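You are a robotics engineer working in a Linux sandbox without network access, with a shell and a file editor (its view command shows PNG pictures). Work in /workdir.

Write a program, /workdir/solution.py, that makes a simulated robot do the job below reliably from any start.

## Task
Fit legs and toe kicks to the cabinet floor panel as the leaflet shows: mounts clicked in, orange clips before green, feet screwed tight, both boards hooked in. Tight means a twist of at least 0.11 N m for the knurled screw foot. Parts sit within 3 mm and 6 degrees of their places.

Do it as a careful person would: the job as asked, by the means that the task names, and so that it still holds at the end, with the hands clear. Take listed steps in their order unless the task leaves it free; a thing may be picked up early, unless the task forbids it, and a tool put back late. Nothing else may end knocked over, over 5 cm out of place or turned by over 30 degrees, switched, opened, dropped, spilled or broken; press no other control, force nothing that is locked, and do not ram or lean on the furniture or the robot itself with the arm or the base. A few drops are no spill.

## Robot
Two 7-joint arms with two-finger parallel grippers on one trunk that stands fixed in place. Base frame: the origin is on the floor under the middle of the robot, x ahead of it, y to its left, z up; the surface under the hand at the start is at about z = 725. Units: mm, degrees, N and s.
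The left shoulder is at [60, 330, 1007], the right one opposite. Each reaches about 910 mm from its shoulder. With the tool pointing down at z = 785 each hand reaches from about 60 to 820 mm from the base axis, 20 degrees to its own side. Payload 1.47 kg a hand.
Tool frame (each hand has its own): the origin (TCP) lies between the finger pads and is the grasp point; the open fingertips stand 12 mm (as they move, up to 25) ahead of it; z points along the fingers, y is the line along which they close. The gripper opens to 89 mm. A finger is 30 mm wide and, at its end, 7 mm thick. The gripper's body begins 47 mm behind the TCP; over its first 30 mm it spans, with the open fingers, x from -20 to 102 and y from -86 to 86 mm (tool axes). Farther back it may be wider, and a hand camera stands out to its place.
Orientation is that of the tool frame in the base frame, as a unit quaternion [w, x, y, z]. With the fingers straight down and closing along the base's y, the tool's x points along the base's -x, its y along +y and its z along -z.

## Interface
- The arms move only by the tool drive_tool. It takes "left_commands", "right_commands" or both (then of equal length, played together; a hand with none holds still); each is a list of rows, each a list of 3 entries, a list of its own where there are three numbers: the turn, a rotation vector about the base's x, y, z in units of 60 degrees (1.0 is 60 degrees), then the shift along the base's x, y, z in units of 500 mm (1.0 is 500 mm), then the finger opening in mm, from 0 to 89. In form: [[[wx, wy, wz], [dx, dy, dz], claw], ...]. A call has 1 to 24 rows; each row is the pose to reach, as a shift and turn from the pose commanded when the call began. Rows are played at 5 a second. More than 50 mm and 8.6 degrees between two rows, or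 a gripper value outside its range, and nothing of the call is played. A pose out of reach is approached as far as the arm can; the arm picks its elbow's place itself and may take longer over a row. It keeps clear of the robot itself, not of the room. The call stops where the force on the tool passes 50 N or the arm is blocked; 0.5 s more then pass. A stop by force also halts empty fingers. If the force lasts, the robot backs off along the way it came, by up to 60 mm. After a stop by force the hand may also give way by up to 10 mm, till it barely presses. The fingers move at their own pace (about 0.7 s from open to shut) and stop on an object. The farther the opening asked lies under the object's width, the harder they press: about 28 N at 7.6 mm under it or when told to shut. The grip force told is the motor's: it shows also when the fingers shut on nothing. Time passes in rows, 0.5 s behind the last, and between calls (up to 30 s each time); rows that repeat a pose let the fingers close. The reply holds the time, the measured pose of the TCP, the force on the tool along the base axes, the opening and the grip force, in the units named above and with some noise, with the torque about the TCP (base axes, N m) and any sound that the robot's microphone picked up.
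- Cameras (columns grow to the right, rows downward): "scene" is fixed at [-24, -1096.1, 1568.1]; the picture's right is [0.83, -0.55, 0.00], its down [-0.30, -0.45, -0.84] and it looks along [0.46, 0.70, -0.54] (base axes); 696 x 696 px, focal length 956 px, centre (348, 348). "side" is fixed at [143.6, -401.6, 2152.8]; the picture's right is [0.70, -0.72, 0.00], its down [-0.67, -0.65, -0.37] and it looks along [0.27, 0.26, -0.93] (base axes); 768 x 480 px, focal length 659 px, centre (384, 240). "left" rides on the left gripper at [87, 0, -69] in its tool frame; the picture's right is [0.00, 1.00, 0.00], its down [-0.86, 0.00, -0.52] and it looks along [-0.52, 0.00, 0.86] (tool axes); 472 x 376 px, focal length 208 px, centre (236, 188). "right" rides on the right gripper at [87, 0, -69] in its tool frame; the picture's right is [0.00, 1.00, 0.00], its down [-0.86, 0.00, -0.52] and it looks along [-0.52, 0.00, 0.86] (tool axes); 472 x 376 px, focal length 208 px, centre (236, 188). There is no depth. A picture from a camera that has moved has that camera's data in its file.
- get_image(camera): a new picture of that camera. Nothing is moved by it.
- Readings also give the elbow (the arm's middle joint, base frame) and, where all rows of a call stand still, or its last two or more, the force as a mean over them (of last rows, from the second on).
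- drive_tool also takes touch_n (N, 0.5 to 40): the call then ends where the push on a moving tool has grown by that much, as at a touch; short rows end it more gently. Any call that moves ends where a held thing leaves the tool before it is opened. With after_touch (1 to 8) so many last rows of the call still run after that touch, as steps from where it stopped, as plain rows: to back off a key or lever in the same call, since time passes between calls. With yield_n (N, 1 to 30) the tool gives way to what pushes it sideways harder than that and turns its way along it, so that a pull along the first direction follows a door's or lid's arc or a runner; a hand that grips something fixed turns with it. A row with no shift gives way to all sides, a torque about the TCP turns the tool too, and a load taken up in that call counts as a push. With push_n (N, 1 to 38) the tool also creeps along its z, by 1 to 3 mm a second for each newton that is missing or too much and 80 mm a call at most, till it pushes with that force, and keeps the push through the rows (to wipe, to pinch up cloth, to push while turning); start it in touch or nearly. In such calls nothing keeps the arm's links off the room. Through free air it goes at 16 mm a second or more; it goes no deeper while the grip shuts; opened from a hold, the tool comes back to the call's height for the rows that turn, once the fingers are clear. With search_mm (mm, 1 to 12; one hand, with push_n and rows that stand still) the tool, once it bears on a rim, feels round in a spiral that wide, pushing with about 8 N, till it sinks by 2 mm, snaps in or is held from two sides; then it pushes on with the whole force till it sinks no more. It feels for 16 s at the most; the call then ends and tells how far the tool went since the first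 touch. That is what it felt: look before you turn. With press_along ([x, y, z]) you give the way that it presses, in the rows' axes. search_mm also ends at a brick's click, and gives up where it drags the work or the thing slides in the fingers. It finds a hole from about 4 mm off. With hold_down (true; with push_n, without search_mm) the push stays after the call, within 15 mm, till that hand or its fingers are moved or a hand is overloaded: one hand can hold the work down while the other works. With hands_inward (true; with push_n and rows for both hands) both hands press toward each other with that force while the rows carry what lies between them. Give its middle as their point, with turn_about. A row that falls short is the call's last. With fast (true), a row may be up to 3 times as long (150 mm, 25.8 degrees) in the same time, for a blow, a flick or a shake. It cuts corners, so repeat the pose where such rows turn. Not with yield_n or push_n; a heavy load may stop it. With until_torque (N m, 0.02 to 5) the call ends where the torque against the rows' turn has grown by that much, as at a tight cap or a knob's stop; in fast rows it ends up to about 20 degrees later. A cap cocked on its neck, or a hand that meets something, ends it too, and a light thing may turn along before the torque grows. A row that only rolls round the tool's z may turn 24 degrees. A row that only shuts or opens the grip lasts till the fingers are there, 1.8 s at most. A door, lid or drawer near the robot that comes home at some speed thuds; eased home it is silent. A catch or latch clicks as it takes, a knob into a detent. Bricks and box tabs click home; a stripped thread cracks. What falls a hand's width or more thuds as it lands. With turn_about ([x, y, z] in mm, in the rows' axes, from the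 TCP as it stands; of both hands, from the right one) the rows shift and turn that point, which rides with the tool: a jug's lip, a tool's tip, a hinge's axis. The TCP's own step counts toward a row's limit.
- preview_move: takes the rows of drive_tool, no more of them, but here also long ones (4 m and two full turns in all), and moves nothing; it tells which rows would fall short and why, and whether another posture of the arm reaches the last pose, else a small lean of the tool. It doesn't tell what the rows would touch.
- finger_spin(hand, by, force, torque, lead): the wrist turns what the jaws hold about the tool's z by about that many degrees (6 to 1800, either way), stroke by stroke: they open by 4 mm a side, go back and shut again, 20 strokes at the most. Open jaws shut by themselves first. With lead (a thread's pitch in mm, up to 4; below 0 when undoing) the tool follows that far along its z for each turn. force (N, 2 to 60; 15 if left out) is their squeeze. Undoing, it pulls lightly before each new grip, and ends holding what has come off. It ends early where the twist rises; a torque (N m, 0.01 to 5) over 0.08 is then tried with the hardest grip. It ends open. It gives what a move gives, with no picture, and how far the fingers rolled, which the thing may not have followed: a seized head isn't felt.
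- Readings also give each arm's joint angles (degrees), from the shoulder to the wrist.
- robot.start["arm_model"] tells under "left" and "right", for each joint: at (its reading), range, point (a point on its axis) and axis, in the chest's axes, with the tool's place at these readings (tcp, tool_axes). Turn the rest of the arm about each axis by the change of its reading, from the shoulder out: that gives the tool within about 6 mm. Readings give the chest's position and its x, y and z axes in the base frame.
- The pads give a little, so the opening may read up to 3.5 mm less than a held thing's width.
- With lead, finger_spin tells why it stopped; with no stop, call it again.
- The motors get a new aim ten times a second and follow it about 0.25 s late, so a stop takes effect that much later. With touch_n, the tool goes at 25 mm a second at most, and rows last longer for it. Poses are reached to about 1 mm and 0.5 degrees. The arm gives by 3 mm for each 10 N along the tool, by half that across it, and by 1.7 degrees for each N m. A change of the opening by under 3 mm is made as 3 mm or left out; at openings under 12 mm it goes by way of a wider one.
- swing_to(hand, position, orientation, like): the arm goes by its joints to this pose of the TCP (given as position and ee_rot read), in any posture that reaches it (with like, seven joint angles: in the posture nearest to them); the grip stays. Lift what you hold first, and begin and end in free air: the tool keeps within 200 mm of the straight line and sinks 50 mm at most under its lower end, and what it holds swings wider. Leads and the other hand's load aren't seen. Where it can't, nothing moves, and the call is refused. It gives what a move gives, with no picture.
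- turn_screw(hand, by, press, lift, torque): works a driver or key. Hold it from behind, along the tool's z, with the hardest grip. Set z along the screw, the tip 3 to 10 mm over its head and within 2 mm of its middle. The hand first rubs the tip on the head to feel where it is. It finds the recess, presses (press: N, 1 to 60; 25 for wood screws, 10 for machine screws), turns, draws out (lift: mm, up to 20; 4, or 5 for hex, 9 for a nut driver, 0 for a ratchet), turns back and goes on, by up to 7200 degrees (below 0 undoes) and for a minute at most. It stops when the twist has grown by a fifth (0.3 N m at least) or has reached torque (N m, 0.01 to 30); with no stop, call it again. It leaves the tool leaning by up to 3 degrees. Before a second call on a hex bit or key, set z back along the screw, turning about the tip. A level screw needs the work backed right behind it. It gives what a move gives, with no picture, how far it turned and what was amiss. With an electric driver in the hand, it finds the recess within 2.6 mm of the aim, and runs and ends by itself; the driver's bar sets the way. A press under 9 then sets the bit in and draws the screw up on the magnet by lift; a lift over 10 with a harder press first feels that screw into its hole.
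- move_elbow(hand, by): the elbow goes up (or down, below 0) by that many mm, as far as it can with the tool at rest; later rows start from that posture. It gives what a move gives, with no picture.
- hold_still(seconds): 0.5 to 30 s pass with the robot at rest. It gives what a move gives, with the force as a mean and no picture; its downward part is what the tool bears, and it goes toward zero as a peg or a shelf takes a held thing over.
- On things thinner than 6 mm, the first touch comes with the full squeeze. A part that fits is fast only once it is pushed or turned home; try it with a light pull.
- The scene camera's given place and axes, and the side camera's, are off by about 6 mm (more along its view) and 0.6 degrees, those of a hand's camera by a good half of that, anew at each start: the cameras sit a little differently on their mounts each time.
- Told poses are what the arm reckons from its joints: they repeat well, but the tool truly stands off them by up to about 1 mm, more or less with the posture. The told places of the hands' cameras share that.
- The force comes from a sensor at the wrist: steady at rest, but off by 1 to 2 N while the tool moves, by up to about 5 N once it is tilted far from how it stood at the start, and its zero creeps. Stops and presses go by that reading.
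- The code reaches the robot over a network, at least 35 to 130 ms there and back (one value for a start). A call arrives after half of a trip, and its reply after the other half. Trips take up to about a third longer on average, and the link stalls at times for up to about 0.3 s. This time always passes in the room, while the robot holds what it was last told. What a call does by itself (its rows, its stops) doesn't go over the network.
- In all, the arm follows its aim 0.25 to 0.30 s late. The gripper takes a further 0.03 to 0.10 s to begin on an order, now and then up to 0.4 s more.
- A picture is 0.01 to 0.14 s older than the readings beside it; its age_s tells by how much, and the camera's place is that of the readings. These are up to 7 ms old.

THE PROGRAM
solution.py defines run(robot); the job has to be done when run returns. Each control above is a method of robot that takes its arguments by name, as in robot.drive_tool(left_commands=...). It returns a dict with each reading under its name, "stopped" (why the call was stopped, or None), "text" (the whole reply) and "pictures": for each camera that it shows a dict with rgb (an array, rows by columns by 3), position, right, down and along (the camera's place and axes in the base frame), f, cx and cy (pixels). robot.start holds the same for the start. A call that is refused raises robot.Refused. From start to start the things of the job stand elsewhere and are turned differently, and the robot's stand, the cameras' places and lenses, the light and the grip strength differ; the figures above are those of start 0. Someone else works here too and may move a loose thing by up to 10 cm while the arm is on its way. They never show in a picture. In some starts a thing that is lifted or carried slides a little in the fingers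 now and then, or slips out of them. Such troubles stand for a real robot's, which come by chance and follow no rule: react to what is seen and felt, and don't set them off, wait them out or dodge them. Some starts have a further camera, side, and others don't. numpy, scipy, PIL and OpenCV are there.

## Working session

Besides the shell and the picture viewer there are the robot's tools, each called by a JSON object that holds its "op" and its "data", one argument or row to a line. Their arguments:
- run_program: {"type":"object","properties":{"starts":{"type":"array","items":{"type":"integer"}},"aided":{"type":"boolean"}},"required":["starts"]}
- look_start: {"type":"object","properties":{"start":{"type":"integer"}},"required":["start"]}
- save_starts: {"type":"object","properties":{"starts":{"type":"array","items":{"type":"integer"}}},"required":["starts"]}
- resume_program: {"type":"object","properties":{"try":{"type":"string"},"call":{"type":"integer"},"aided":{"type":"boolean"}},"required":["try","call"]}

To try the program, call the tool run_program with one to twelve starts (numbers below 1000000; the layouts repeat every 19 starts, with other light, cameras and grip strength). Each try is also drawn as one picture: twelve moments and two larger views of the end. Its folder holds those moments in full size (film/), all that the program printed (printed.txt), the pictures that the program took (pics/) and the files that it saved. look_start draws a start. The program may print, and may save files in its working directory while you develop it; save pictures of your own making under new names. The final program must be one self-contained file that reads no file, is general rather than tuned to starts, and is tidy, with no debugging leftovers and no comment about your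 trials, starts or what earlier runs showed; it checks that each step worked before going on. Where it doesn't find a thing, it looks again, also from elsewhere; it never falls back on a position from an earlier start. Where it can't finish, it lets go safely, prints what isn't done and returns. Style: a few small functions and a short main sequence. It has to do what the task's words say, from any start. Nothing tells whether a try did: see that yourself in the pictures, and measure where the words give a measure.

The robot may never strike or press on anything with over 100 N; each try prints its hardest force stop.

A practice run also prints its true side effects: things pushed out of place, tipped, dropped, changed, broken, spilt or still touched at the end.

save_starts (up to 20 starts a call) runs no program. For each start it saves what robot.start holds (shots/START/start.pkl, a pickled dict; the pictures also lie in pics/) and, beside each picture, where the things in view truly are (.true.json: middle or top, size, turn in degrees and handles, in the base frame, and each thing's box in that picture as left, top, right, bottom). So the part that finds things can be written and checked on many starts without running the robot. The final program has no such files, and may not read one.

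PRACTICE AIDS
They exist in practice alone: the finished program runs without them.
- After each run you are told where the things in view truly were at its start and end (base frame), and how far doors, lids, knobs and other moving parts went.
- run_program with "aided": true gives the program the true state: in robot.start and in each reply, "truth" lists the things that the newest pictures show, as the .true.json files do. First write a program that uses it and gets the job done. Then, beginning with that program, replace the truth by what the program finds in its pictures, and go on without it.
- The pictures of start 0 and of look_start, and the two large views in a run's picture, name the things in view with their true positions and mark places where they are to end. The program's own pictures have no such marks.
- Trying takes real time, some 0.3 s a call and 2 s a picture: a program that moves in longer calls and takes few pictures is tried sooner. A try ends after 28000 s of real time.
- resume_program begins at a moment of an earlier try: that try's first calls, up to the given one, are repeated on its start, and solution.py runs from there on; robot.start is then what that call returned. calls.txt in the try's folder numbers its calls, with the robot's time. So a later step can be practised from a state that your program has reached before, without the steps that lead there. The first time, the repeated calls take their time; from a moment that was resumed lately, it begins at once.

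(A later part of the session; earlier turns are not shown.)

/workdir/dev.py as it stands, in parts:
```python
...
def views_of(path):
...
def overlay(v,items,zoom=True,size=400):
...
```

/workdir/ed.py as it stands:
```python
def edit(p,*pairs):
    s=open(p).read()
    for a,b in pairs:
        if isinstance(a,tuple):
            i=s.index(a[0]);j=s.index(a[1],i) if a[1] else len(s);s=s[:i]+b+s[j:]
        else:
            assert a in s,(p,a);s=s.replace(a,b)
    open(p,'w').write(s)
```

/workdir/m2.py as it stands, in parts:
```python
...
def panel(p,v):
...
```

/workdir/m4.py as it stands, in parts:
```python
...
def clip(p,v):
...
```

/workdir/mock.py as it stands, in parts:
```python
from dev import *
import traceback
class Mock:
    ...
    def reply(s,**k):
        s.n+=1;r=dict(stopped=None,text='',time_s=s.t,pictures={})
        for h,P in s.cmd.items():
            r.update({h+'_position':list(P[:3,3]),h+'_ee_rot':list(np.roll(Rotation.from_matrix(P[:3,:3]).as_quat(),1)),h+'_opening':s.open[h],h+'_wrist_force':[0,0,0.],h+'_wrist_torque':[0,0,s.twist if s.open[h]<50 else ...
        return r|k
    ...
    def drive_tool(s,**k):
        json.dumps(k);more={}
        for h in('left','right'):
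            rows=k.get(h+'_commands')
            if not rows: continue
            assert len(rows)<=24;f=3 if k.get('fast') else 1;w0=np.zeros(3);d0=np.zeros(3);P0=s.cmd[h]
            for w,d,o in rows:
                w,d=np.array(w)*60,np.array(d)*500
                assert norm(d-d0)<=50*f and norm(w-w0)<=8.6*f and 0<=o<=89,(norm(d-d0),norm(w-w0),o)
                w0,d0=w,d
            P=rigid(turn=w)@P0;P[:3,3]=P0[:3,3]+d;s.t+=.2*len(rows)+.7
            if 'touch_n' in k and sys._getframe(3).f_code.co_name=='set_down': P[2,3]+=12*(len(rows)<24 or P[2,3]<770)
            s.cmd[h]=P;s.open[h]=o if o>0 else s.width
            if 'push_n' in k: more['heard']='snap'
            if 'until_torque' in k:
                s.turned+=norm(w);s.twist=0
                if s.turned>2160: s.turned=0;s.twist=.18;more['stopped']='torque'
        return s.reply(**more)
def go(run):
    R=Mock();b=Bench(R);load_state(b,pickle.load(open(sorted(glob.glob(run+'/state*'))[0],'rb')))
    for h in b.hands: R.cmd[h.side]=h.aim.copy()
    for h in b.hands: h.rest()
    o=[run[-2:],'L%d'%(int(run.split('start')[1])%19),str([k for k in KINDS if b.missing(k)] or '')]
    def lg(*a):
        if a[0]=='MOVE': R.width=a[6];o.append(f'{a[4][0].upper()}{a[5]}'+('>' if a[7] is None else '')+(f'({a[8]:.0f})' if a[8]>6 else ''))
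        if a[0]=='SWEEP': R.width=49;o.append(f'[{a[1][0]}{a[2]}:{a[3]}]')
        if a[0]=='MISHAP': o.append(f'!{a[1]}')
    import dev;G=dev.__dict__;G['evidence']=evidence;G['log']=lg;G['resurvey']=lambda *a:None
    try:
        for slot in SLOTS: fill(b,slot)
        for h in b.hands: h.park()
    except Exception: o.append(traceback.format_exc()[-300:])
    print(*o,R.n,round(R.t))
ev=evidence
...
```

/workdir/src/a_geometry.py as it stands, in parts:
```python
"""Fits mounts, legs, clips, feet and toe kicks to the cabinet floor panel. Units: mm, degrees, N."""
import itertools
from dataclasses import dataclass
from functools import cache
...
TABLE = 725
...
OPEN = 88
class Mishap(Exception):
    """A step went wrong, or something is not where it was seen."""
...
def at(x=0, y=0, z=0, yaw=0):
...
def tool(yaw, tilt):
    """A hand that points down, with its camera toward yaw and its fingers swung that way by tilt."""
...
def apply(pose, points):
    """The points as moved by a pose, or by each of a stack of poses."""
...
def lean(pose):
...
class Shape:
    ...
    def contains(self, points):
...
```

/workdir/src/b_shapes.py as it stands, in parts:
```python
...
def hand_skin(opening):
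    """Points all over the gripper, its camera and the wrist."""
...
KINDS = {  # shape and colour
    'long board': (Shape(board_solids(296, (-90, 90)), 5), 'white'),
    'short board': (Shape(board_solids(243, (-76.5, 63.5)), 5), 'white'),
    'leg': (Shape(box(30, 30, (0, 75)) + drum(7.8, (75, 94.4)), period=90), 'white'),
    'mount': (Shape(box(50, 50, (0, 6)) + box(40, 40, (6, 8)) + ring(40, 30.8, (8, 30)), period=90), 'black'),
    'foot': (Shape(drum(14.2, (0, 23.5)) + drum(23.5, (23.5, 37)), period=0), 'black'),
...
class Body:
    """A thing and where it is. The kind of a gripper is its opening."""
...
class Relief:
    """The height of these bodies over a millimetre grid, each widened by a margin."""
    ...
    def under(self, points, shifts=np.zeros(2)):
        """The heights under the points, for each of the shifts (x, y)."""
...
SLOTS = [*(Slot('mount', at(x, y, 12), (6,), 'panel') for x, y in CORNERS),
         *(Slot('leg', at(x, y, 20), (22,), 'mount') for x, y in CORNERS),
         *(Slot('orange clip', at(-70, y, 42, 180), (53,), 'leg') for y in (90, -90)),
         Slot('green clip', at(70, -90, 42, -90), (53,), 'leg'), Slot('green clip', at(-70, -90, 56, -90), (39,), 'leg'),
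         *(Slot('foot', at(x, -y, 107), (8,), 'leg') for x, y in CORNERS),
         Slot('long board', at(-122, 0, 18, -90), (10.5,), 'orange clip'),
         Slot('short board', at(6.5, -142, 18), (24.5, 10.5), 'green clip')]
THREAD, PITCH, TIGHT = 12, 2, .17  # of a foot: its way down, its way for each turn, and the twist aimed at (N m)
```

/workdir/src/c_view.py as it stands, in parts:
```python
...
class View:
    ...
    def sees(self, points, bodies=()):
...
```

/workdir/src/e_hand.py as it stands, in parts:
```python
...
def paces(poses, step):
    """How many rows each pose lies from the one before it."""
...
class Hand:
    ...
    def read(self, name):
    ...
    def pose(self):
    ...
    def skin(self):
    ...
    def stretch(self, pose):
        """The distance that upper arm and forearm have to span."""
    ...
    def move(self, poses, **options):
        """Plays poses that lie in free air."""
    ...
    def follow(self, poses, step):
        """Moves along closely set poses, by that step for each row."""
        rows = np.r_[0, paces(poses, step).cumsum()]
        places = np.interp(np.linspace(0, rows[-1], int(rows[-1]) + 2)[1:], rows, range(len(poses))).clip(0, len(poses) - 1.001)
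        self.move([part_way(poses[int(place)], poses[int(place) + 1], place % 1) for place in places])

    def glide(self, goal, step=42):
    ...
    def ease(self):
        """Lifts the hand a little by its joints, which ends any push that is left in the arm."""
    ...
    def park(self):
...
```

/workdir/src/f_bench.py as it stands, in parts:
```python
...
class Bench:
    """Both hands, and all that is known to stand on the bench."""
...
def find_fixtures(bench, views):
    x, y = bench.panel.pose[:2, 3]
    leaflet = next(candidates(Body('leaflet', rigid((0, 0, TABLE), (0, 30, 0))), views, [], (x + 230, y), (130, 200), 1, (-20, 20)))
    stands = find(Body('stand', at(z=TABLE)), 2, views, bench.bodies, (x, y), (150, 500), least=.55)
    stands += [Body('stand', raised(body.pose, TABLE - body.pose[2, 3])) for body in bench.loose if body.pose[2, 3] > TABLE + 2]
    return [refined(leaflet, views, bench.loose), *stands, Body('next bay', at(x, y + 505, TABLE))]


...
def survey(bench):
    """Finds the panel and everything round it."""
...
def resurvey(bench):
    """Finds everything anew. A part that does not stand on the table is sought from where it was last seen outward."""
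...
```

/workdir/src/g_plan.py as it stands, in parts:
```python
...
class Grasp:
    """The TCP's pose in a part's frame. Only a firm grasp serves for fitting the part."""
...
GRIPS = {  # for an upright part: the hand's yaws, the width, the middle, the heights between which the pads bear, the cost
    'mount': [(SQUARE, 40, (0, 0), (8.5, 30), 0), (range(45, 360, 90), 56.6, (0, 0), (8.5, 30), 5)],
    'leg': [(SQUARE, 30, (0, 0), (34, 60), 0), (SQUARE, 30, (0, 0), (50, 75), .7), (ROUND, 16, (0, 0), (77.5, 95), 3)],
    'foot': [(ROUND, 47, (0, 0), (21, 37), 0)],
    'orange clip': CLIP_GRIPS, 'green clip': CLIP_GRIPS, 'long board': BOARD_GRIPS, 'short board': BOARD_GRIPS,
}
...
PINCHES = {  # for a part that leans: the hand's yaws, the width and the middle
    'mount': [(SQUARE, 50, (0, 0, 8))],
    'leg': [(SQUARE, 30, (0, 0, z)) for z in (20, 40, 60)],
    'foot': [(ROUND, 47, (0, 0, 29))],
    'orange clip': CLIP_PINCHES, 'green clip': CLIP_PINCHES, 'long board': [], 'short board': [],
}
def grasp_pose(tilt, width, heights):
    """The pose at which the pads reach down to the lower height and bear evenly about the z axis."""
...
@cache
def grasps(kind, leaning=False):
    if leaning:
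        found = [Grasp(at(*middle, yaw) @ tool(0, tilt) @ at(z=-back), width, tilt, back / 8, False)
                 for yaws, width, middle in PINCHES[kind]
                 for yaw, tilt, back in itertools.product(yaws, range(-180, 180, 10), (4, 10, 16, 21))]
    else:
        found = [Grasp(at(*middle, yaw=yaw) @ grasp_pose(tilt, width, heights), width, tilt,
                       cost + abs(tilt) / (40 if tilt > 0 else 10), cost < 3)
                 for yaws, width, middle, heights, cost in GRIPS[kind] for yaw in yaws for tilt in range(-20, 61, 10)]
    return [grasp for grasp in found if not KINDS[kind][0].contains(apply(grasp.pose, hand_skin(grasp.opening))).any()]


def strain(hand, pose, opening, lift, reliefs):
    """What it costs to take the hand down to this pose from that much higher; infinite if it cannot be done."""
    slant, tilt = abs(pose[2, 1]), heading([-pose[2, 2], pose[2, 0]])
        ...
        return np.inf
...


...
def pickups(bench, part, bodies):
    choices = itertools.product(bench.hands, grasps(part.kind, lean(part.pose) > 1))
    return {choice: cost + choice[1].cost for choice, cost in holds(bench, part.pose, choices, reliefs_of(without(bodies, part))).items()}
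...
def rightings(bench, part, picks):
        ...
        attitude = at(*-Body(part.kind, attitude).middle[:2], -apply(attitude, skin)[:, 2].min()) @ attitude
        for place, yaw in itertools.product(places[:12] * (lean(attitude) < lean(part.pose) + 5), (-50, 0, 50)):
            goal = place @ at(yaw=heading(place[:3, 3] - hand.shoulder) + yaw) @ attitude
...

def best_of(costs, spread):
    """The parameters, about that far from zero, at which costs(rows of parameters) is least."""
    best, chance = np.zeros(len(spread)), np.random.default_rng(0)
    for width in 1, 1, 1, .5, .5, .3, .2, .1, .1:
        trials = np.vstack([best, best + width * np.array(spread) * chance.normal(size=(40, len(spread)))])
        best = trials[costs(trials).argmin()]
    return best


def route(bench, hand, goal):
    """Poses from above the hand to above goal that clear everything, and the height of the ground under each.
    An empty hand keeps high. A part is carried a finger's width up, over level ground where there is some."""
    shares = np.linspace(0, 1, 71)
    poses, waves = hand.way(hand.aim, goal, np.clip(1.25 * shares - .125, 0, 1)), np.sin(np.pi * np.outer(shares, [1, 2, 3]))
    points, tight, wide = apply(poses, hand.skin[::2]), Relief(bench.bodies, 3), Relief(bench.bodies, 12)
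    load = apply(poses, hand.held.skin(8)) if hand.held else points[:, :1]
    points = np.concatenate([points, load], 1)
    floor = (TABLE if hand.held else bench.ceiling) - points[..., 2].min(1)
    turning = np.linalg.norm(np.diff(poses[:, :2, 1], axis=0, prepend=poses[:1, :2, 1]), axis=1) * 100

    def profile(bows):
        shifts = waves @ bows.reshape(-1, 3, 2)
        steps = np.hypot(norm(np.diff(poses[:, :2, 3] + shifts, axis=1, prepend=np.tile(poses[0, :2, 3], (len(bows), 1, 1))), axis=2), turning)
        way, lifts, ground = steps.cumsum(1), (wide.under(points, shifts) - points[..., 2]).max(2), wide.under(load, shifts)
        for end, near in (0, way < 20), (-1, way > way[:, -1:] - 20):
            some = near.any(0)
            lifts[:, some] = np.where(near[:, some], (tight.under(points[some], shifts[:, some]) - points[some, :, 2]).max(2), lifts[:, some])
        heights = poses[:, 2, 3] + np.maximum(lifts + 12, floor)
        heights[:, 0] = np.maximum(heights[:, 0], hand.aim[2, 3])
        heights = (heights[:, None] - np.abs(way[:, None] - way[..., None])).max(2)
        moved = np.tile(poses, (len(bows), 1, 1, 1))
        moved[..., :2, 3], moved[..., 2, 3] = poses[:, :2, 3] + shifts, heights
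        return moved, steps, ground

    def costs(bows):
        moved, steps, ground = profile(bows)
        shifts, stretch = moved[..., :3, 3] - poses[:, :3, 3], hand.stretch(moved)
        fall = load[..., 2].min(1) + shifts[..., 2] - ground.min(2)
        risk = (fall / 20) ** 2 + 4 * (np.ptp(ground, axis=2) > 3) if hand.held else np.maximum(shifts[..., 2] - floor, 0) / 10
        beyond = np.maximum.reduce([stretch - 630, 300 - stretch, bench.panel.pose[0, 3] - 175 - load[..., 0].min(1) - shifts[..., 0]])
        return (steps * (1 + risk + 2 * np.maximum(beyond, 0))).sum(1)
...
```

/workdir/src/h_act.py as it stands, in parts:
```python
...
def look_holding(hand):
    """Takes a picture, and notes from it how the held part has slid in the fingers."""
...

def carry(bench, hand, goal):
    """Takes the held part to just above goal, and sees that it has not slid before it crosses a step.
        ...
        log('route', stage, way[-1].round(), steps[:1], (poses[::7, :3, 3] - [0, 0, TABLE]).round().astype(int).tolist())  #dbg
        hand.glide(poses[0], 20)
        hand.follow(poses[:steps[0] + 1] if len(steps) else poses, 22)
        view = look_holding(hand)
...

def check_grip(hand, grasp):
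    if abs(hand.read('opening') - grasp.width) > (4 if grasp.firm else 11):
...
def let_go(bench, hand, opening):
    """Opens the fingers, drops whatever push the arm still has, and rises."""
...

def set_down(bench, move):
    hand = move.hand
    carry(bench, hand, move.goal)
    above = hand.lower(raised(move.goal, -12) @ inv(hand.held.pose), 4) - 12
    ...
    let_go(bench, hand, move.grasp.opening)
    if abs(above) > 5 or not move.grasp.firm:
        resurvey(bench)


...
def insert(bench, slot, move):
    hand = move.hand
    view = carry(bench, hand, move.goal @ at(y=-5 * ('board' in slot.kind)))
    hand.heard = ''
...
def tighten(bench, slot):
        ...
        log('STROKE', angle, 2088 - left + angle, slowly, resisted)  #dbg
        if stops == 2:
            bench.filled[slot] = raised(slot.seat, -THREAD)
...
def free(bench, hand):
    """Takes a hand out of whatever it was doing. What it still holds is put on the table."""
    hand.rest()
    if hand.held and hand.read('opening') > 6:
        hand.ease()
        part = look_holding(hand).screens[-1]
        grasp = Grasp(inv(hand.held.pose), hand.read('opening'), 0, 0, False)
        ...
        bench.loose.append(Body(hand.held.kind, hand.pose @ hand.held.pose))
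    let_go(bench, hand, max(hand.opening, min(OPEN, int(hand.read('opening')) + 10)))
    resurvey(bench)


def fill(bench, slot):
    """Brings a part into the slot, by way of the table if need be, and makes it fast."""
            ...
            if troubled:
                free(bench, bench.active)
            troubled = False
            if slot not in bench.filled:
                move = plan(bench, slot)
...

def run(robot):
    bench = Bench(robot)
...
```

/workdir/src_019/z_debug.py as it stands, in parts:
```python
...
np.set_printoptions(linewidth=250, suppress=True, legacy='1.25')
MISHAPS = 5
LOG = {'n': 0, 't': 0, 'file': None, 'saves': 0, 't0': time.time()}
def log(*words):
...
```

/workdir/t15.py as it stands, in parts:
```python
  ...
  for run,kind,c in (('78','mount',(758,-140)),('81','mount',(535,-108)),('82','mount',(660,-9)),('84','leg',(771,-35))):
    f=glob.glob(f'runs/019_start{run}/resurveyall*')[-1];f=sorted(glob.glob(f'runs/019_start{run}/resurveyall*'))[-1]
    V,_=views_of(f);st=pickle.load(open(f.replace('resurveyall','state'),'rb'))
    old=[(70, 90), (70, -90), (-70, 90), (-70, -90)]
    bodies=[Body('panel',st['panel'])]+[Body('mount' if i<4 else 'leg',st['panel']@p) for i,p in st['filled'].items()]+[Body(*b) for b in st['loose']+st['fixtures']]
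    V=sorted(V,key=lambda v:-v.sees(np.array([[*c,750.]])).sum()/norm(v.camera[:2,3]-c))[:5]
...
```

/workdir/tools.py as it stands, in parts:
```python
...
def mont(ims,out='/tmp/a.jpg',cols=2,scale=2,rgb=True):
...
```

```bash
cd /workdir && python3 - <<'E'
from ed import edit
edit('src/g_plan.py',
("""        for place, yaw in itertools.product(places[:12] * (lean(attitude) < lean(part.pose) + 5), (-50, 0, 50)):""",
"""        for place, yaw in itertools.product(places[:12] if lean(attitude) < lean(part.pose) + 5 else [], (-50, 0, 50)):"""),
(("def best_of(costs, spread):",None),'''def best_of(costs, spread):
    """The parameters, about that far from zero, at which costs(rows of parameters) is least."""
    best, chance = np.zeros(len(spread)), np.random.default_rng(0)
    for width in np.repeat([1, 1, .5, .3, .2, .1], 3):
        trials = np.vstack([best, best + width * np.array(spread) * chance.normal(size=(20, len(spread)))])
        best = trials[costs(trials).argmin()]
    return best


def route(bench, hand, goal):
    """Poses from above the hand to above goal that clear everything, and the height of the ground under each.
    An empty hand keeps high. A part is carried a finger's width up, over level ground where there is some."""
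    shares, tight, wide = np.linspace(0, 1, 71), Relief(bench.bodies, 3), Relief(bench.bodies, 12)
    direct, waves = hand.way(hand.aim, goal, np.clip(1.25 * shares - .125, 0, 1)), np.sin(np.pi * np.outer(shares, [1, 2, 3]))
    load = apply(direct, hand.held.skin(8) if hand.held else np.zeros((1, 3))).astype('f4')
    points = np.concatenate([apply(direct, hand.skin).astype('f4'), load], 1)
    floor = (TABLE if hand.held else bench.ceiling) - points[..., 2].min(1)

    def bowed(bows):
        poses, shifts = np.tile(direct, (len(bows), 1, 1, 1)), waves @ bows.reshape(-1, 3, 2)
        poses[..., :2, 3] += shifts
        steps = norm(np.diff(poses[..., :2, 1::2] * [100, 1], axis=1, prepend=poses[:, :1, :2, 1::2] * [100, 1]), axis=(2, 3))
        way, lifts = steps.cumsum(1), (wide.under(points, shifts) - points[..., 2]).max(2)
        ends = np.nonzero((way < 20) | (way > way[:, -1:] - 20))
        lifts[ends] = (tight.under(points[ends[1]], shifts[ends]) - points[ends[1], :, 2]).max(1)
        heights = direct[:, 2, 3] + np.maximum(lifts + 12, floor)
        heights[:, 0] = np.maximum(heights[:, 0], hand.aim[2, 3])
        poses[..., 2, 3] = (heights[:, None] - np.abs(way[:, None] - way[..., None])).max(2)
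        return poses, steps, wide.under(load, shifts)

    def costs(bows):
        poses, steps, ground = bowed(bows)
        shifts, risk = poses[..., :3, 3] - direct[:, :3, 3], 2 * np.maximum(np.abs(hand.stretch(poses) - 465) - 165, 0)
        if hand.held:
            x, _, z = np.moveaxis(load.min(1) + shifts, -1, 0)
            risk += ((z - ground.min(2)) / 20) ** 2 + 4 * (np.ptp(ground, axis=2) > 3) + np.maximum(bench.panel.pose[0, 3] - 175 - x, 0)
        else:
            risk += (shifts[..., 2] - floor) / 30
        return (steps * (1 + risk)).sum(1)
    poses, _, ground = bowed(best_of(costs, [90, 90, 45, 45, 25, 25])[None])
    return poses[0], ground[0].max(1)
'''))
edit('src/e_hand.py',
("""        rows = np.r_[0, paces(poses, step).cumsum()]""","""        poses = np.r_[[self.aim], poses]
        rows = np.r_[0, paces(poses, step).cumsum()]"""))
edit('src/b_shapes.py',("at(6.5, -142, 18)","at(7.2, -142, 18)"))
edit('src/f_bench.py',("for body in bench.loose if body.pose[2, 3] > TABLE + 2]","for body in bench.loose if 'board' in body.kind]"))
edit('src/h_act.py',
("""        hand.glide(poses[0], 20)
""","""        if poses[0, 2, 3] > hand.aim[2, 3] + 2:
            hand.glide(poses[0], 20)
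"""),
("move.goal @ at(y=-5 * ('board' in slot.kind))","move.goal @ (at(5, -5) if 'board' in slot.kind else at())"),
("""def set_down(bench, move):
""","""def set_down(bench, move):
    \"\"\"Tells whether the part is sure to stand where it was meant to.\"\"\"
"""),
("""    if abs(above) > 5 or not move.grasp.firm:
        resurvey(bench)
""","""    return abs(above) < 5 and lean(move.part.pose) < 1
"""),
("        if stops == 2:","        if stops >= 2 and left < 400:"),
("""    let_go(bench, hand, max(hand.opening, min(OPEN, int(hand.read('opening')) + 10)))
    resurvey(bench)
""","""    let_go(bench, hand, max(hand.opening, min(OPEN, int(hand.read('opening')) + 10)))
"""),
("""                free(bench, bench.active)
""","""                free(bench, bench.active)
                resurvey(bench)
"""),
("""                    set_down(bench, move)
                    continue""","""                    troubled = not set_down(bench, move)
                    continue"""),
("""    if hand.held and hand.read('opening') > 6:
        hand.ease()
""","""    if hand.held and hand.read('opening') > 6:
        hand.ease()
"""),
(("def run(robot):",None),'''def retire(bench):
    """Lets go safely and takes the hands out of the way."""
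    with contextlib.suppress(Mishap, bench.robot.Refused):
        if bench.panel:
            free(bench, bench.active)
        for hand in bench.hands:
            hand.park()


def run(robot):
    bench, done = Bench(robot), 0
    try:
        survey(bench)
        for slot in SLOTS:
            fill(bench, slot)
            done += 1
    except (Mishap, robot.Refused) as trouble:
        print(f'Stopped: {trouble}. Not done:', ', '.join(slot.kind for slot in SLOTS[done:]))
    retire(bench)
'''))
edit('src/a_geometry.py',("import itertools\n","import contextlib\nimport itertools\n"))
edit('src/z_debug.py',("MISHAPS = 5","MISHAPS = 16"))
edit('mock.py',
("""            if 'until_torque' in k:
                s.turned+=norm(w);s.twist=0
                if s.turned>2160: s.turned=0;s.twist=.18;more['stopped']='torque'""",
"""            if 'until_torque' in k:
                s.turned+=norm(w)
                if s.turned>2160:
                    more['stopped']='torque';s.twist+=1
                    if s.twist==2: s.turned=s.twist=0"""),
("s.twist if s.open[h]<50 else 0.","0."),
("P[2,3]+=12*(len(rows)<24 or P[2,3]<770)","P[2,3]+=12"),
("G['evidence']=evidence;","G['evidence']=evidence;G['hits']=lambda v,e:np.ones(len(e),bool);"),
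("        if a[0]=='MISHAP'","        if a[0]=='route' and os.environ.get('RT'): print(o[-1],*a[1:])\n        if a[0]=='MISHAP'"),
("import traceback","import traceback,os"),
("print(*o,R.n,round(R.t))","print(*o,R.n,round(R.t),'cpu',round(time.process_time()))"))
E
RT=1 timeout 550 python3 mock.py runs/019_start77 2>&1 | cut -c1-260
```

```text
L0>(7) 0 55.0 [] [[469, 287, 44], [469, 287, 44], [467, 282, 44], [466, 277, 44], [465, 272, 44], [464, 267, 44], [463, 261, 44], [461, 256, 44], [460, 251, 44], [459, 246, 44], [459, 246, 44]]
L0>(7) 0 12.0 [] [[459, 246, 44], [459, 246, 44], [459, 246, 44], [459, 246, 44], [459, 246, 44], [459, 246, 44], [459, 246, 44], [459, 246, 44], [459, 246, 44], [459, 246, 44], [459, 246, 44]]
L0>(7) 0 12.0 [] [[459, 246, 44], [459, 246, 44], [459, 246, 44], [459, 246, 44], [459, 246, 44], [459, 246, 44], [459, 246, 44], [459, 246, 44], [459, 246, 44], [459, 246, 44], [459, 246, 44]]
L0>(7) 0 12.0 [] [[459, 246, 44], [459, 246, 44], [459, 246, 44], [459, 246, 44], [459, 246, 44], [459, 246, 44], [459, 246, 44], [459, 246, 44], [459, 246, 44], [459, 246, 44], [459, 246, 44]]
L0>(7) 0 12.0 [] [[459, 246, 44], [459, 246, 44], [459, 246, 44], [459, 246, 44], [459, 246, 44], [459, 246, 44], [459, 246, 44], [459, 246, 44], [459, 246, 44], [459, 246, 44], [459, 246, 44]]
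L0>(7) 0 12.0 [] [[459, 246, 44], [459, 246, 44], [459, 246, 44], [459, 246, 44], [459, 246, 44], [459, 246, 44], [459, 246, 44], [459, 246, 44], [459, 246, 44], [459, 246, 44], [459, 246, 44]]
L0>(7) 0 12.0 [] [[459, 246, 44], [459, 246, 44], [459, 246, 44], [459, 246, 44], [459, 246, 44], [459, 246, 44], [459, 246, 44], [459, 246, 44], [459, 246, 44], [459, 246, 44], [459, 246, 44]]
L0>(7) 0 12.0 [] [[459, 246, 44], [459, 246, 44], [459, 246, 44], [459, 246, 44], [459, 246, 44], [459, 246, 44], [459, 246, 44], [459, 246, 44], [459, 246, 44], [459, 246, 44], [459, 246, 44]]
L0>(7) 0 12.0 [] [[459, 246, 44], [459, 246, 44], [459, 246, 44], [459, 246, 44], [459, 246, 44], [459, 246, 44], [459, 246, 44], [459, 246, 44], [459, 246, 44], [459, 246, 44], [459, 246, 44]]
L0>(7) 0 12.0 [] [[459, 246, 44], [459, 246, 44], [459, 246, 44], [459, 246, 44], [459, 246, 44], [459, 246, 44], [459, 246, 44], [459, 246, 44], [459, 246, 44], [459, 246, 44], [459, 246, 44]]
L0>(7) 0 12.0 [] [[459, 246, 44], [459, 246, 44], [459, 246, 44], [459, 246, 44], [459, 246, 44], [459, 246, 44], [459, 246, 44], [459, 246, 44], [459, 246, 44], [459, 246, 44], [459, 246, 44]]
L0>(7) 0 12.0 [] [[459, 246, 44], [459, 246, 44], [459, 246, 44], [459, 246, 44], [459, 246, 44], [459, 246, 44], [459, 246, 44], [459, 246, 44], [459, 246, 44], [459, 246, 44], [459, 246, 44]]
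L0>(7) 0 12.0 [] [[459, 246, 44], [459, 246, 44], [459, 246, 44], [459, 246, 44], [459, 246, 44], [459, 246, 44], [459, 246, 44], [459, 246, 44], [459, 246, 44], [459, 246, 44], [459, 246, 44]]
L0>(7) 0 12.0 [] [[459, 246, 44], [459, 246, 44], [459, 246, 44], [459, 246, 44], [459, 246, 44], [459, 246, 44], [459, 246, 44], [459, 246, 44], [459, 246, 44], [459, 246, 44], [459, 246, 44]]
L0>(7) 0 12.0 [] [[459, 246, 44], [459, 246, 44], [459, 246, 44], [459, 246, 44], [459, 246, 44], [459, 246, 44], [459, 246, 44], [459, 246, 44], [459, 246, 44], [459, 246, 44], [459, 246, 44]]
L0>(7) 0 12.0 [] [[459, 246, 44], [459, 246, 44], [459, 246, 44], [459, 246, 44], [459, 246, 44], [459, 246, 44], [459, 246, 44], [459, 246, 44], [459, 246, 44], [459, 246, 44], [459, 246, 44]]
77 L1  L0>(7) L0>(7) L0>(7) L0>(7) L0>(7) L0>(7) L0>(7) L0>(7) L0>(7) L0>(7) L0>(7) L0>(7) L0>(7) L0>(7) L0>(7) L0>(7) Traceback (most recent call last):
  File "/workdir/mock.py", line 53, in go
    for slot in SLOTS: fill(b,slot)
                       ~~~~^^^^^^^^
  File "/workdir/src/h_act.py", line 336, in fill
    raise Mishap(f'a {slot.kind} could not be fitted')
dev.Mishap: a mount could not be fitted
 339 347 cpu 104
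```

```bash
cd /workdir && python3 - <<'E'
from ed import edit
edit('src/g_plan.py',
(("@cache\ndef grasps(kind, leaning=False):","def strain("),'''def possible(kind, options):
    return [grasp for grasp in options if not KINDS[kind][0].contains(apply(grasp.pose, hand_skin(grasp.opening))).any()]


@cache
def grasps(kind):
    return possible(kind, (Grasp(at(*middle, yaw=yaw) @ grasp_pose(tilt, width, heights), width, tilt,
                                 cost + abs(tilt) / (40 if tilt > 0 else 10), cost < 3)
                           for yaws, width, middle, heights, cost in GRIPS[kind] for yaw in yaws for tilt in range(-20, 61, 10)))


@cache
def pinches(kind):
    return possible(kind, (Grasp(at(*middle, yaw) @ tool(0, tilt) @ at(z=-back), width, tilt, back / 8, False)
                           for yaws, width, middle in PINCHES[kind]
                           for yaw, tilt, back in itertools.product(yaws, range(-180, 180, 10), (4, 10, 16, 21))))


'''),
("grasps(part.kind, lean(part.pose) > 1))","(pinches if lean(part.pose) > 1 else grasps)(part.kind))"))
E
RT=1 timeout 550 python3 mock.py runs/019_start77 2>&1 | cut -c1-220
```

```text
R10 0 719.0 [7] [[468, 286, 47], [492, 191, 124], [536, 57, 110], [565, -37, 65], [574, -90, 65], [563, -114, 65], [545, -128, 65], [536, -148, 65], [554, -186, 65], [605, -241, 65], [657, -239, 65]]
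R10 1 656.0 [] [[492, 191, 124], [508, 98, 146], [559, -23, 65], [618, -108, 65], [663, -154, 65], [672, -172, 65], [642, -179, 65], [599, -188, 65], [581, -211, 65], [610, -248, 65], [657, -239, 65]]
R0 0 341.0 [] [[611, 58, 50], [604, 14, 62], [586, -48, 62], [571, -83, 62], [558, -96, 63], [549, -102, 63], [542, -117, 63], [536, -145, 63], [528, -185, 63], [519, -230, 62], [519, -239, 62]]
R20 0 275.0 [17] [[498, 60, 48], [495, 67, 48], [519, 54, 48], [541, 21, 66], [558, -21, 66], [568, -54, 66], [573, -68, 66], [579, -67, 66], [595, -63, 66], [625, -67, 66], [655, -59, 66]]
R20 1 209.0 [] [[529, 42, 60], [536, -1, 66], [559, -35, 66], [575, -49, 66], [581, -48, 66], [581, -41, 66], [580, -39, 66], [586, -45, 66], [602, -56, 66], [629, -67, 66], [655, -59, 66]]
L0> 0 287.0 [] [[677, 206, 71], [654, 210, 91], [607, 216, 91], [566, 217, 91], [533, 217, 91], [506, 219, 76], [485, 224, 71], [468, 233, 71], [454, 241, 71], [442, 247, 71], [459, 246, 71]]
L30(9) 0 585.0 [3] [[765, 152, 70], [784, 63, 90], [760, -26, 75], [710, -62, 91], [646, -56, 91], [587, -34, 82], [548, -19, 67], [528, -22, 67], [515, -39, 67], [496, -60, 67], [514, -59, 67]]
L30(9) 1 577.0 [5] [[774, 112, 98], [782, 48, 104], [743, -27, 75], [680, -75, 91], [614, -103, 91], [573, -126, 67], [567, -149, 67], [579, -166, 67], [576, -161, 67], [538, -129, 67], [514, -59, 67]]
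L30(9) 2 454.0 [11] [[781, 65, 92], [779, 33, 104], [741, -17, 68], [692, -56, 91], [639, -86, 91], [596, -108, 70], [567, -124, 67], [550, -129, 67], [532, -122, 67], [504, -100, 67], [514, -59, 67]]
L30(9) 3 289.0 [17] [[759, 3, 79], [754, -1, 72], [725, -16, 77], [695, -25, 93], [664, -30, 91], [634, -35, 91], [605, -41, 91], [576, -50, 71], [545, -57, 67], [510, -61, 67], [514, -59, 67]]
L30(9) 4 239.0 [] [[712, -21, 86], [696, -20, 92], [659, -23, 91], [626, -21, 91], [600, -19, 87], [585, -20, 68], [579, -29, 67], [573, -41, 67], [557, -53, 67], [525, -60, 67], [514, -59, 67]]
R10 0 721.0 [8] [[457, 244, 89], [456, 215, 118], [471, 120, 172], [474, 23, 91], [469, -60, 115], [467, -114, 91], [480, -139, 91], [511, -151, 91], [559, -175, 91], [617, -227, 115], [657, -239, 115]]
R10 1 611.0 [17] [[459, 202, 144], [464, 173, 172], [507, 78, 140], [563, -25, 91], [616, -112, 91], [647, -159, 91], [651, -162, 91], [639, -147, 91], [633, -154, 91], [647, -206, 115], [657, -239, 115]]
R10 2 365.0 [57] [[530, 34, 90], [570, -38, 91], [608, -117, 91], [621, -156, 91], [616, -161, 91], [608, -150, 91], [611, -144, 91], [626, -154, 91], [645, -183, 103], [661, -226, 115], [657, -239, 115]]
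R10 3 64.0 [] [[647, -189, 109], [652, -193, 107], [656, -203, 115], [658, -210, 115], [659, -215, 115], [659, -220, 115], [660, -225, 115], [661, -230, 115], [661, -235, 115], [660, -241, 115], [657, -239, 115]]
R20 0 466.0 [12] [[713, 43, 74], [677, 58, 74], [630, 20, 92], [600, -39, 92], [584, -96, 92], [573, -128, 92], [560, -127, 92], [542, -116, 92], [522, -128, 93], [503, -185, 103], [515, -239, 116]]
R20 1 463.0 [63] [[642, 33, 83], [639, 35, 79], [616, -5, 92], [589, -60, 92], [568, -126, 92], [562, -191, 92], [571, -246, 92], [583, -281, 92], [578, -294, 92], [547, -289, 109], [515, -239, 116]]
R20 2 71.0 [] [[547, -289, 109], [543, -290, 105], [537, -284, 109], [533, -280, 114], [531, -278, 116], [530, -276, 116], [529, -275, 116], [526, -271, 116], [522, -262, 116], [517, -249, 116], [515, -239, 116]]
R20 0 222.0 [60] [[756, -116, 75], [734, -128, 92], [705, -127, 92], [681, -123, 92], [664, -119, 92], [655, -121, 92], [652, -128, 92], [652, -132, 92], [651, -123, 96], [646, -95, 116], [655, -59, 116]]
R20 1 59.0 [] [[649, -109, 112], [650, -109, 110], [652, -102, 112], [653, -94, 116], [654, -87, 116], [656, -81, 116], [657, -77, 116], [659, -75, 116], [659, -70, 116], [658, -63, 116], [655, -59, 116]]
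L40(8) 0 428.0 [40] [[843, 133, 75], [803, 113, 84], [744, 79, 96], [710, 62, 113], [696, 55, 113], [685, 47, 104], [663, 29, 93], [625, 2, 93], [575, -29, 93], [520, -58, 117], [511, -59, 117]]
L40(8) 1 214.0 [53] [[670, 35, 95], [661, 40, 84], [640, 35, 86], [631, 31, 93], [628, 25, 93], [621, 14, 93], [604, -3, 93], [578, -24, 93], [547, -44, 117], [517, -59, 117], [511, -59, 117]]
L40(8) 2 65.0 [] [[560, -36, 111], [558, -35, 109], [549, -37, 117], [540, -38, 117], [533, -39, 117], [528, -41, 117], [526, -45, 117], [524, -50, 117], [520, -55, 117], [514, -59, 117], [511, -59, 117]]
R0 0 421.0 [10] [[596, -366, 39], [603, -358, 39], [602, -302, 57], [603, -239, 57], [601, -185, 57], [594, -154, 57], [579, -150, 64], [560, -154, 84], [540, -140, 109], [523, -94, 153], [519, -59, 148]]
R0 1 404.0 [58] [[603, -335, 54], [604, -268, 57], [595, -188, 62], [586, -143, 57], [577, -131, 57], [566, -140, 68], [553, -151, 85], [540, -149, 100], [528, -126, 126], [518, -82, 153], [519, -59, 147]]
R0 2 66.0 [] [[525, -115, 138], [525, -115, 138], [524, -108, 140], [524, -101, 147], [523, -94, 153], [522, -87, 153], [521, -80, 153], [521, -73, 153], [520, -66, 153], [519, -59, 148], [519, -59, 148]]
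R0 0 836.0 [16] [[588, -642, 39], [498, -647, 39], [438, -583, 56], [435, -503, 104], [483, -429, 76], [554, -386, 65], [615, -380, 39], [643, -386, 39], [629, -366, 39], [580, -296, 108], [519, -239, 140]]
R0 1 562.0 [58] [[431, -561, 81], [431, -538, 104], [447, -473, 76], [472, -412, 76], [506, -369, 76], [545, -353, 67], [581, -360, 39], [601, -367, 39], [599, -348, 57], [572, -288, 125], [519, -239, 142]]
R0 2 164.0 [30] [[593, -335, 77], [595, -335, 78], [587, -322, 94], [578, -309, 110], [569, -295, 126], [560, -284, 141], [552, -274, 153], [543, -266, 153], [533, -256, 153], [522, -243, 151], [519, -239, 146]]
R0 3 82.0 [] [[566, -292, 131], [566, -292, 131], [560, -285, 139], [554, -279, 148], [549, -272, 153], [543, -266, 153], [537, -259, 153], [531, -253, 153], [525, -246, 153], [519, -239, 147], [519, -239, 147]]
R0 0 315.0 [52] [[718, -439, 39], [692, -421, 39], [672, -386, 39], [670, -365, 39], [679, -356, 39], [687, -357, 39], [685, -357, 39], [673, -347, 63], [660, -319, 101], [653, -273, 153], [659, -239, 148]]
R0 1 148.0 [56] [[667, -337, 78], [666, -339, 75], [664, -330, 83], [663, -323, 92], [662, -319, 97], [661, -319, 102], [659, -319, 107], [657, -313, 115], [655, -295, 133], [656, -265, 153], [659, -239, 146]]
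R0 2 66.0 [] [[655, -295, 133], [655, -295, 133], [656, -288, 139], [656, -281, 146], [657, -274, 153], [657, -267, 153], [658, -260, 153], [658, -253, 153], [659, -246, 153], [659, -239, 148], [659, -239, 148]]
R-10 0 530.0 [42] [[578, -445, 37], [676, -442, 37], [721, -424, 37], [710, -411, 37], [665, -399, 37], [622, -379, 37], [606, -349, 52], [609, -313, 64], [605, -277, 84], [574, -248, 131], [520, -252, 143]]
R-10 1 285.0 [34] [[606, -349, 52], [603, -386, 37], [585, -396, 37], [565, -385, 37], [547, -363, 64], [537, -345, 86], [535, -338, 96], [537, -334, 104], [536, -320, 119], [526, -288, 152], [520, -252, 146]]
R-10 2 134.0 [35] [[538, -347, 92], [539, -340, 99], [538, -325, 114], [538, -316, 124], [536, -311, 130], [534, -305, 137], [531, -296, 147], [527, -282, 152], [523, -267, 152], [521, -253, 148], [520, -252, 147]]
R-10 3 66.0 [] [[534, -305, 137], [534, -305, 137], [532, -299, 138], [530, -292, 146], [529, -285, 152], [527, -279, 152], [525, -272, 152], [524, -265, 152], [522, -258, 152], [520, -252, 147], [520, -252, 147]]
R0 0 480.0 [17] [[479, -374, 56], [507, -394, 56], [551, -357, 56], [580, -304, 74], [593, -250, 74], [591, -215, 74], [584, -203, 74], [584, -198, 74], [599, -173, 80], [634, -111, 140], [659, -59, 171]]
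R0 1 409.0 [16] [[565, -336, 56], [568, -364, 56], [581, -346, 56], [591, -311, 74], [596, -265, 74], [596, -221, 74], [594, -184, 80], [597, -153, 83], [611, -119, 120], [637, -76, 171], [659, -59, 171]]
R0 2 371.0 [56] [[584, -337, 58], [578, -276, 74], [586, -199, 74], [598, -152, 74], [612, -135, 82], [622, -138, 94], [627, -144, 103], [629, -141, 111], [634, -118, 134], [648, -77, 171], [659, -59, 171]]
R0 3 83.0 [] [[634, -118, 141], [634, -118, 141], [637, -111, 149], [641, -104, 157], [644, -96, 165], [647, -89, 171], [650, -82, 171], [653, -74, 171], [656, -67, 171], [659, -59, 171], [659, -59, 171]]
R0 0 242.0 [53] [[417, -155, 56], [437, -150, 74], [466, -136, 74], [486, -129, 84], [494, -127, 95], [492, -129, 103], [484, -128, 113], [479, -121, 124], [485, -104, 143], [504, -78, 171], [519, -59, 171]]
R0 1 86.0 [] [[481, -112, 134], [481, -110, 137], [484, -102, 146], [486, -95, 153], [487, -90, 158], [487, -86, 163], [489, -82, 167], [493, -77, 171], [501, -71, 171], [511, -62, 171], [519, -59, 171]]
R0 0 505.0 [57] [[433, -478, 56], [435, -460, 56], [465, -421, 56], [495, -397, 56], [530, -388, 56], [575, -390, 56], [624, -391, 56], [668, -378, 56], [694, -343, 78], [699, -284, 138], [659, -239, 171]]
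R0 1 150.0 [41] [[696, -336, 97], [697, -330, 103], [694, -317, 116], [691, -310, 124], [687, -306, 130], [681, -300, 138], [674, -289, 151], [667, -274, 168], [661, -257, 171], [657, -241, 171], [659, -239, 171]]
R0 2 70.0 [] [[675, -291, 149], [673, -290, 150], [668, -283, 159], [664, -274, 169], [660, -266, 171], [660, -258, 171], [662, -253, 171], [664, -249, 171], [665, -245, 171], [662, -239, 171], [659, -239, 171]]
R10 0 776.0 [55] [[684, -635, 58], [765, -573, 72], [776, -480, 84], [719, -418, 58], [623, -389, 58], [537, -382, 58], [494, -380, 58], [495, -366, 70], [510, -329, 111], [512, -267, 173], [517, -240, 173]]
R10 1 143.0 [27] [[508, -336, 110], [508, -334, 112], [510, -319, 127], [513, -304, 142], [516, -289, 158], [518, -274, 173], [517, -260, 173], [516, -249, 173], [515, -240, 173], [516, -233, 173], [517, -240, 173]]
R10 2 59.0 [] [[516, -291, 156], [516, -291, 156], [516, -285, 159], [516, -278, 165], [516, -272, 172], [516, -266, 173], [517, -259, 173], [517, -253, 173], [517, -246, 173], [517, -240, 173], [517, -240, 173]]
L0 0 589.0 [50] [[558, 129, 82], [563, 125, 82], [563, 97, 82], [569, 91, 82], [569, 110, 82], [552, 145, 82], [517, 173, 82], [476, 165, 83], [446, 100, 138], [439, -26, 119], [462, -155, 111]]
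L0 1 525.0 [42] [[470, 160, 91], [497, 169, 82], [516, 157, 82], [522, 168, 82], [512, 187, 82], [489, 193, 82], [460, 166, 92], [437, 103, 100], [429, 14, 82], [439, -88, 119], [462, -155, 111]]
L0 2 478.0 [59] [[460, 166, 92], [446, 170, 86], [440, 153, 100], [444, 161, 97], [451, 182, 82], [449, 192, 82], [438, 172, 82], [424, 115, 82], [420, 26, 82], [434, -80, 108], [462, -155, 111]]
L0 3 191.0 [24] [[424, -18, 82], [420, -9, 82], [422, -22, 82], [424, -41, 82], [425, -64, 82], [423, -86, 82], [420, -103, 82], [420, -118, 82], [427, -133, 82], [444, -151, 100], [462, -155, 111]]
L0 4 150.0 [] [[424, -51, 82], [421, -53, 82], [422, -67, 82], [423, -79, 82], [423, -92, 82], [420, -104, 82], [416, -116, 82], [416, -128, 82], [425, -141, 82], [442, -154, 100], [462, -155, 111]]
R0 0 283.0 [55] [[609, -521, 102], [613, -499, 102], [617, -457, 82], [622, -426, 82], [625, -405, 82], [624, -390, 82], [618, -375, 82], [609, -356, 82], [602, -332, 94], [599, -302, 125], [601, -296, 125]]
R0 1 56.0 [61] [[603, -336, 95], [603, -336, 95], [602, -331, 99], [602, -326, 104], [602, -321, 109], [602, -316, 114], [602, -311, 119], [602, -306, 124], [601, -301, 125], [601, -296, 125], [601, -296, 125]]
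R0 2 1.0 [] [[601, -298, 125], [601, -298, 125], [601, -298, 125], [601, -298, 125], [601, -297, 125], [601, -297, 125], [601, -297, 125], [601, -297, 125], [601, -297, 125], [601, -296, 125], [601, -296, 125]]
77 L1  R10 R0 R20 L0> L30(9) R10 R20 R20 L40(8) R0 R0 R0 R-10 R0 [r0:240] R0 [l0:240] R0 [r0:240] R10 [r0:240] L0 R0 858 1330 cpu 137
```

```bash
cd /workdir && python3 - <<'E'
from ed import edit
edit('src/g_plan.py',
("        return (steps * (1 + risk)).sum(1)\n","        return (steps * risk).sum(1) + 3 * norm(np.diff(poses[..., :2, 3], axis=1), axis=2).sum(1)\n"))
edit('src/h_act.py',
(("def carry(bench, hand, goal):","def check_grip("),'''def stages(poses, ground, risen):
    """A route, cut before each step up in the ground that does not follow close on the last."""
    way, cuts, last = norm(np.diff(poses[:, :3, 3], axis=0), axis=1).cumsum(), [], -risen
    for index in np.flatnonzero(np.diff(ground) > 3):
        if last + 70 < way[index] < way[-1] - 15:
            cuts, last = [*cuts, index + 1], way[index]
    log('route', way[-1].round(), cuts, (poses[::7, :3, 3] - [0, 0, TABLE]).round().astype(int).tolist())  #dbg
    return np.split(poses, cuts)


def carry(bench, hand, goal):
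    """Takes the held part to just above goal, by a new route whenever it has slid. Returns a picture from there."""
    for _ in range(6):
        skin, (poses, ground) = hand.held.skin(50), route(bench, hand, goal @ inv(hand.held.pose))
        risen = poses[0, 2, 3] - hand.aim[2, 3]
        if risen > 2:
            hand.glide(poses[0], 20)
        for stage in stages(poses, ground, risen):
            hand.follow(stage, 22)
            view = look_holding(hand)
            if np.abs(hand.held.skin(50) - skin).max() > 3:
                break
        else:
            return view
    raise Mishap(f'the {hand.held.kind} keeps sliding')


'''))
E
(RT=1 timeout 550 python3 mock.py runs/019_start77 2>&1 | cut -c1-220 > /tmp/m1.txt &  timeout 550 python3 mock.py runs/019_start80  2>&1 | cut -c1-420 >/tmp/m2.txt; wait); cat /tmp/m1.txt /tmp/m2.txt
```

```text
R10 664.0 [8] [[468, 286, 47], [499, 191, 124], [545, 57, 109], [572, -37, 65], [580, -88, 65], [573, -107, 65], [563, -114, 65], [564, -129, 65], [584, -167, 65], [624, -229, 65], [657, -239, 65]]
R0 326.0 [] [[611, 58, 50], [607, 14, 62], [591, -48, 62], [575, -84, 62], [561, -98, 63], [550, -104, 63], [543, -116, 63], [537, -142, 63], [530, -180, 63], [520, -227, 62], [519, -239, 62]]
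R20 234.0 [] [[498, 60, 48], [506, 19, 66], [534, -15, 66], [552, -32, 66], [561, -35, 66], [562, -31, 66], [564, -30, 66], [573, -35, 66], [594, -47, 66], [625, -63, 66], [655, -59, 66]]
L0> 243.0 [] [[677, 206, 71], [658, 212, 84], [622, 222, 91], [601, 231, 91], [594, 237, 91], [590, 241, 91], [581, 243, 91], [560, 243, 91], [526, 244, 91], [481, 247, 71], [459, 246, 71]]
L30(9) 479.0 [7, 29] [[765, 152, 69], [790, 104, 100], [782, 36, 104], [759, -7, 68], [723, -26, 85], [682, -28, 91], [642, -25, 91], [604, -25, 91], [564, -35, 67], [520, -55, 67], [514, -59, 67]]
R10 683.0 [9, 21, 64] [[457, 244, 96], [450, 210, 131], [465, 115, 172], [471, 25, 95], [472, -50, 115], [471, -100, 96], [478, -128, 91], [502, -147, 91], [545, -178, 91], [607, -230, 108], [657, -239, 115]]
R20 396.0 [13, 61] [[713, 43, 74], [685, 54, 74], [642, 23, 92], [611, -18, 92], [590, -60, 92], [579, -93, 92], [571, -115, 92], [560, -134, 92], [542, -164, 92], [517, -212, 116], [515, -239, 116]]
R20 177.0 [59] [[756, -116, 74], [755, -123, 77], [740, -122, 92], [720, -122, 92], [701, -124, 92], [688, -128, 92], [684, -131, 92], [684, -127, 92], [678, -113, 104], [663, -87, 116], [655, -59, 116]]
L40(8) 420.0 [45, 58] [[843, 133, 75], [825, 134, 75], [785, 115, 84], [765, 103, 96], [754, 92, 96], [734, 74, 104], [693, 45, 104], [633, 7, 93], [570, -29, 97], [513, -59, 117], [511, -59, 117]]
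R0 409.0 [61] [[596, -366, 39], [603, -358, 39], [602, -302, 57], [603, -239, 57], [601, -185, 57], [594, -154, 57], [579, -150, 64], [560, -154, 84], [540, -140, 109], [523, -94, 153], [519, -59, 148]]
R0 809.0 [17, 60, 65] [[588, -642, 39], [508, -654, 39], [450, -592, 54], [439, -507, 104], [473, -424, 76], [535, -374, 76], [596, -364, 39], [631, -371, 39], [625, -356, 40], [580, -292, 122], [519, -239, 141]]
R0 267.0 [52, 60] [[718, -439, 39], [711, -432, 39], [701, -407, 39], [694, -394, 39], [691, -389, 39], [688, -385, 39], [683, -373, 39], [675, -348, 66], [667, -311, 109], [659, -265, 153], [659, -239, 146]]
R-10 440.0 [44, 64] [[578, -445, 37], [646, -422, 37], [672, -393, 37], [660, -382, 37], [627, -380, 37], [602, -374, 37], [600, -353, 47], [611, -319, 58], [609, -282, 80], [576, -250, 130], [520, -252, 143]]
R0 460.0 [21, 59] [[479, -374, 56], [507, -386, 56], [549, -359, 56], [577, -332, 65], [589, -304, 74], [591, -272, 74], [589, -233, 74], [593, -186, 80], [610, -134, 106], [641, -78, 171], [659, -59, 171]]
R0 230.0 [54] [[417, -155, 56], [437, -150, 74], [466, -136, 74], [486, -129, 84], [494, -127, 95], [492, -129, 103], [484, -128, 113], [479, -121, 124], [485, -104, 143], [504, -78, 171], [519, -59, 171]]
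R0 401.0 [53, 61] [[433, -478, 56], [434, -464, 56], [466, -424, 56], [501, -392, 56], [535, -372, 56], [566, -362, 56], [590, -356, 58], [611, -345, 82], [633, -317, 117], [658, -270, 171], [659, -239, 171]]
R10 704.0 [50, 64] [[684, -635, 58], [769, -566, 65], [787, -468, 58], [747, -403, 58], [677, -372, 58], [623, -361, 58], [607, -353, 58], [618, -336, 64], [616, -301, 91], [574, -251, 143], [517, -240, 173]]
L0 607.0 [51, 68] [[558, 129, 82], [571, 124, 82], [573, 104, 82], [570, 116, 82], [559, 152, 82], [535, 190, 82], [502, 205, 82], [469, 174, 82], [447, 91, 138], [443, -37, 119], [462, -155, 111]]
R0 250.0 [54] [[609, -521, 102], [609, -521, 102], [608, -493, 102], [607, -465, 90], [606, -437, 82], [605, -409, 82], [604, -380, 82], [603, -352, 82], [602, -324, 104], [601, -296, 125], [601, -296, 125]]
77 L1  R10 R0 R20 L0> L30(9) R10 R20 R20 L40(8) R0 R0 R0 R-10 R0 [r0:240] R0 [l0:240] R0 [r0:240] R10 [r0:240] L0 R0 823 1297 cpu 103
80 L4  R0 R0 L0 L10 R0 L10 L10 R20 R0 R20 R20 R20 R0 [l0:240] R0 [l0:240] R0 [r0:240] R0 [r0:240] L-10 R0> R0 821 1294 cpu 97
```

```bash
cd /workdir && cat > t16.py <<'E'
from t15 import *
ims=[]
for run,kind,c,true in (('78','mount',(758,-140),at(764,-144,743,0)),('84','leg',(771,-35),None)):
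    f=sorted(glob.glob(f'runs/019_start{run}/resurveyall*'))[-1]
    V,_=views_of(f);st=pickle.load(open(f.replace('resurveyall','state'),'rb'))
    bodies=[Body('panel',st['panel'])]+[Body('mount' if i<4 else 'leg',st['panel']@p) for i,p in st['filled'].items()]+[Body(*b) for b in st['loose']+st['fixtures']]
    print(run,[(b.kind,*b.middle.round()) for b in bodies if norm(b.middle[:2]-c)<200])
    V=sorted(V,key=lambda v:-v.sees(np.array([[*c,750.]])).sum()/norm(v.camera[:2,3]-c))[:5]
    for v in V[:4]:
        E=np.vstack([b.edges for b in bodies if norm(b.middle[:2]-c)<200 or b.kind=='leaflet'])
        ims.append(overlay(v,[(np.array([[*c,750.]])+np.array([[-70,-70,0],[70,70,0]]),(0,255,0)),(E[v.sees(E[:,:3],bodies),:3],(255,0,0))],size=380))
mont(ims,cols=4,scale=1)
E
python3 t16.py; grep -n "def mont" -A8 tools.py
```

```text
78 [('panel', 690.0, -50.0, 734.0), ('mount', 760.0, 40.0, 752.0), ('green clip', 612.0, -256.0, 732.0)]
84 [('panel', 589.0, -49.0, 734.0), ('mount', 659.0, 41.0, 752.0), ('mount', 659.0, -139.0, 752.0), ('leg', 659.0, 41.0, 792.0), ('leg', 748.0, 163.0, 772.0), ('leaflet', 902.0, -9.0, 863.0)]
10:def mont(ims,out='/tmp/a.jpg',cols=2,scale=2,rgb=True):
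11-    ims=[cv2.resize(i[...,::-1] if rgb and i.ndim==3 else i,None,fx=scale,fy=scale,interpolation=cv2.INTER_CUBIC) for i in ims]
12-    ims=[cv2.cvtColor(i,cv2.COLOR_GRAY2BGR) if i.ndim==2 else i for i in ims]
13-    H=max(i.shape[0] for i in ims);W=max(i.shape[1] for i in ims)
14-    rows=(len(ims)+cols-1)//cols
15-    o=np.zeros((H*rows,W*cols,3),np.uint8)
16-    for k,i in enumerate(ims): o[k//cols*H:k//cols*H+i.shape[0],k%cols*W:k%cols*W+i.shape[1]]=i
17-    cv2.imwrite(out,o,[cv2.IMWRITE_JPEG_QUALITY,92])
```

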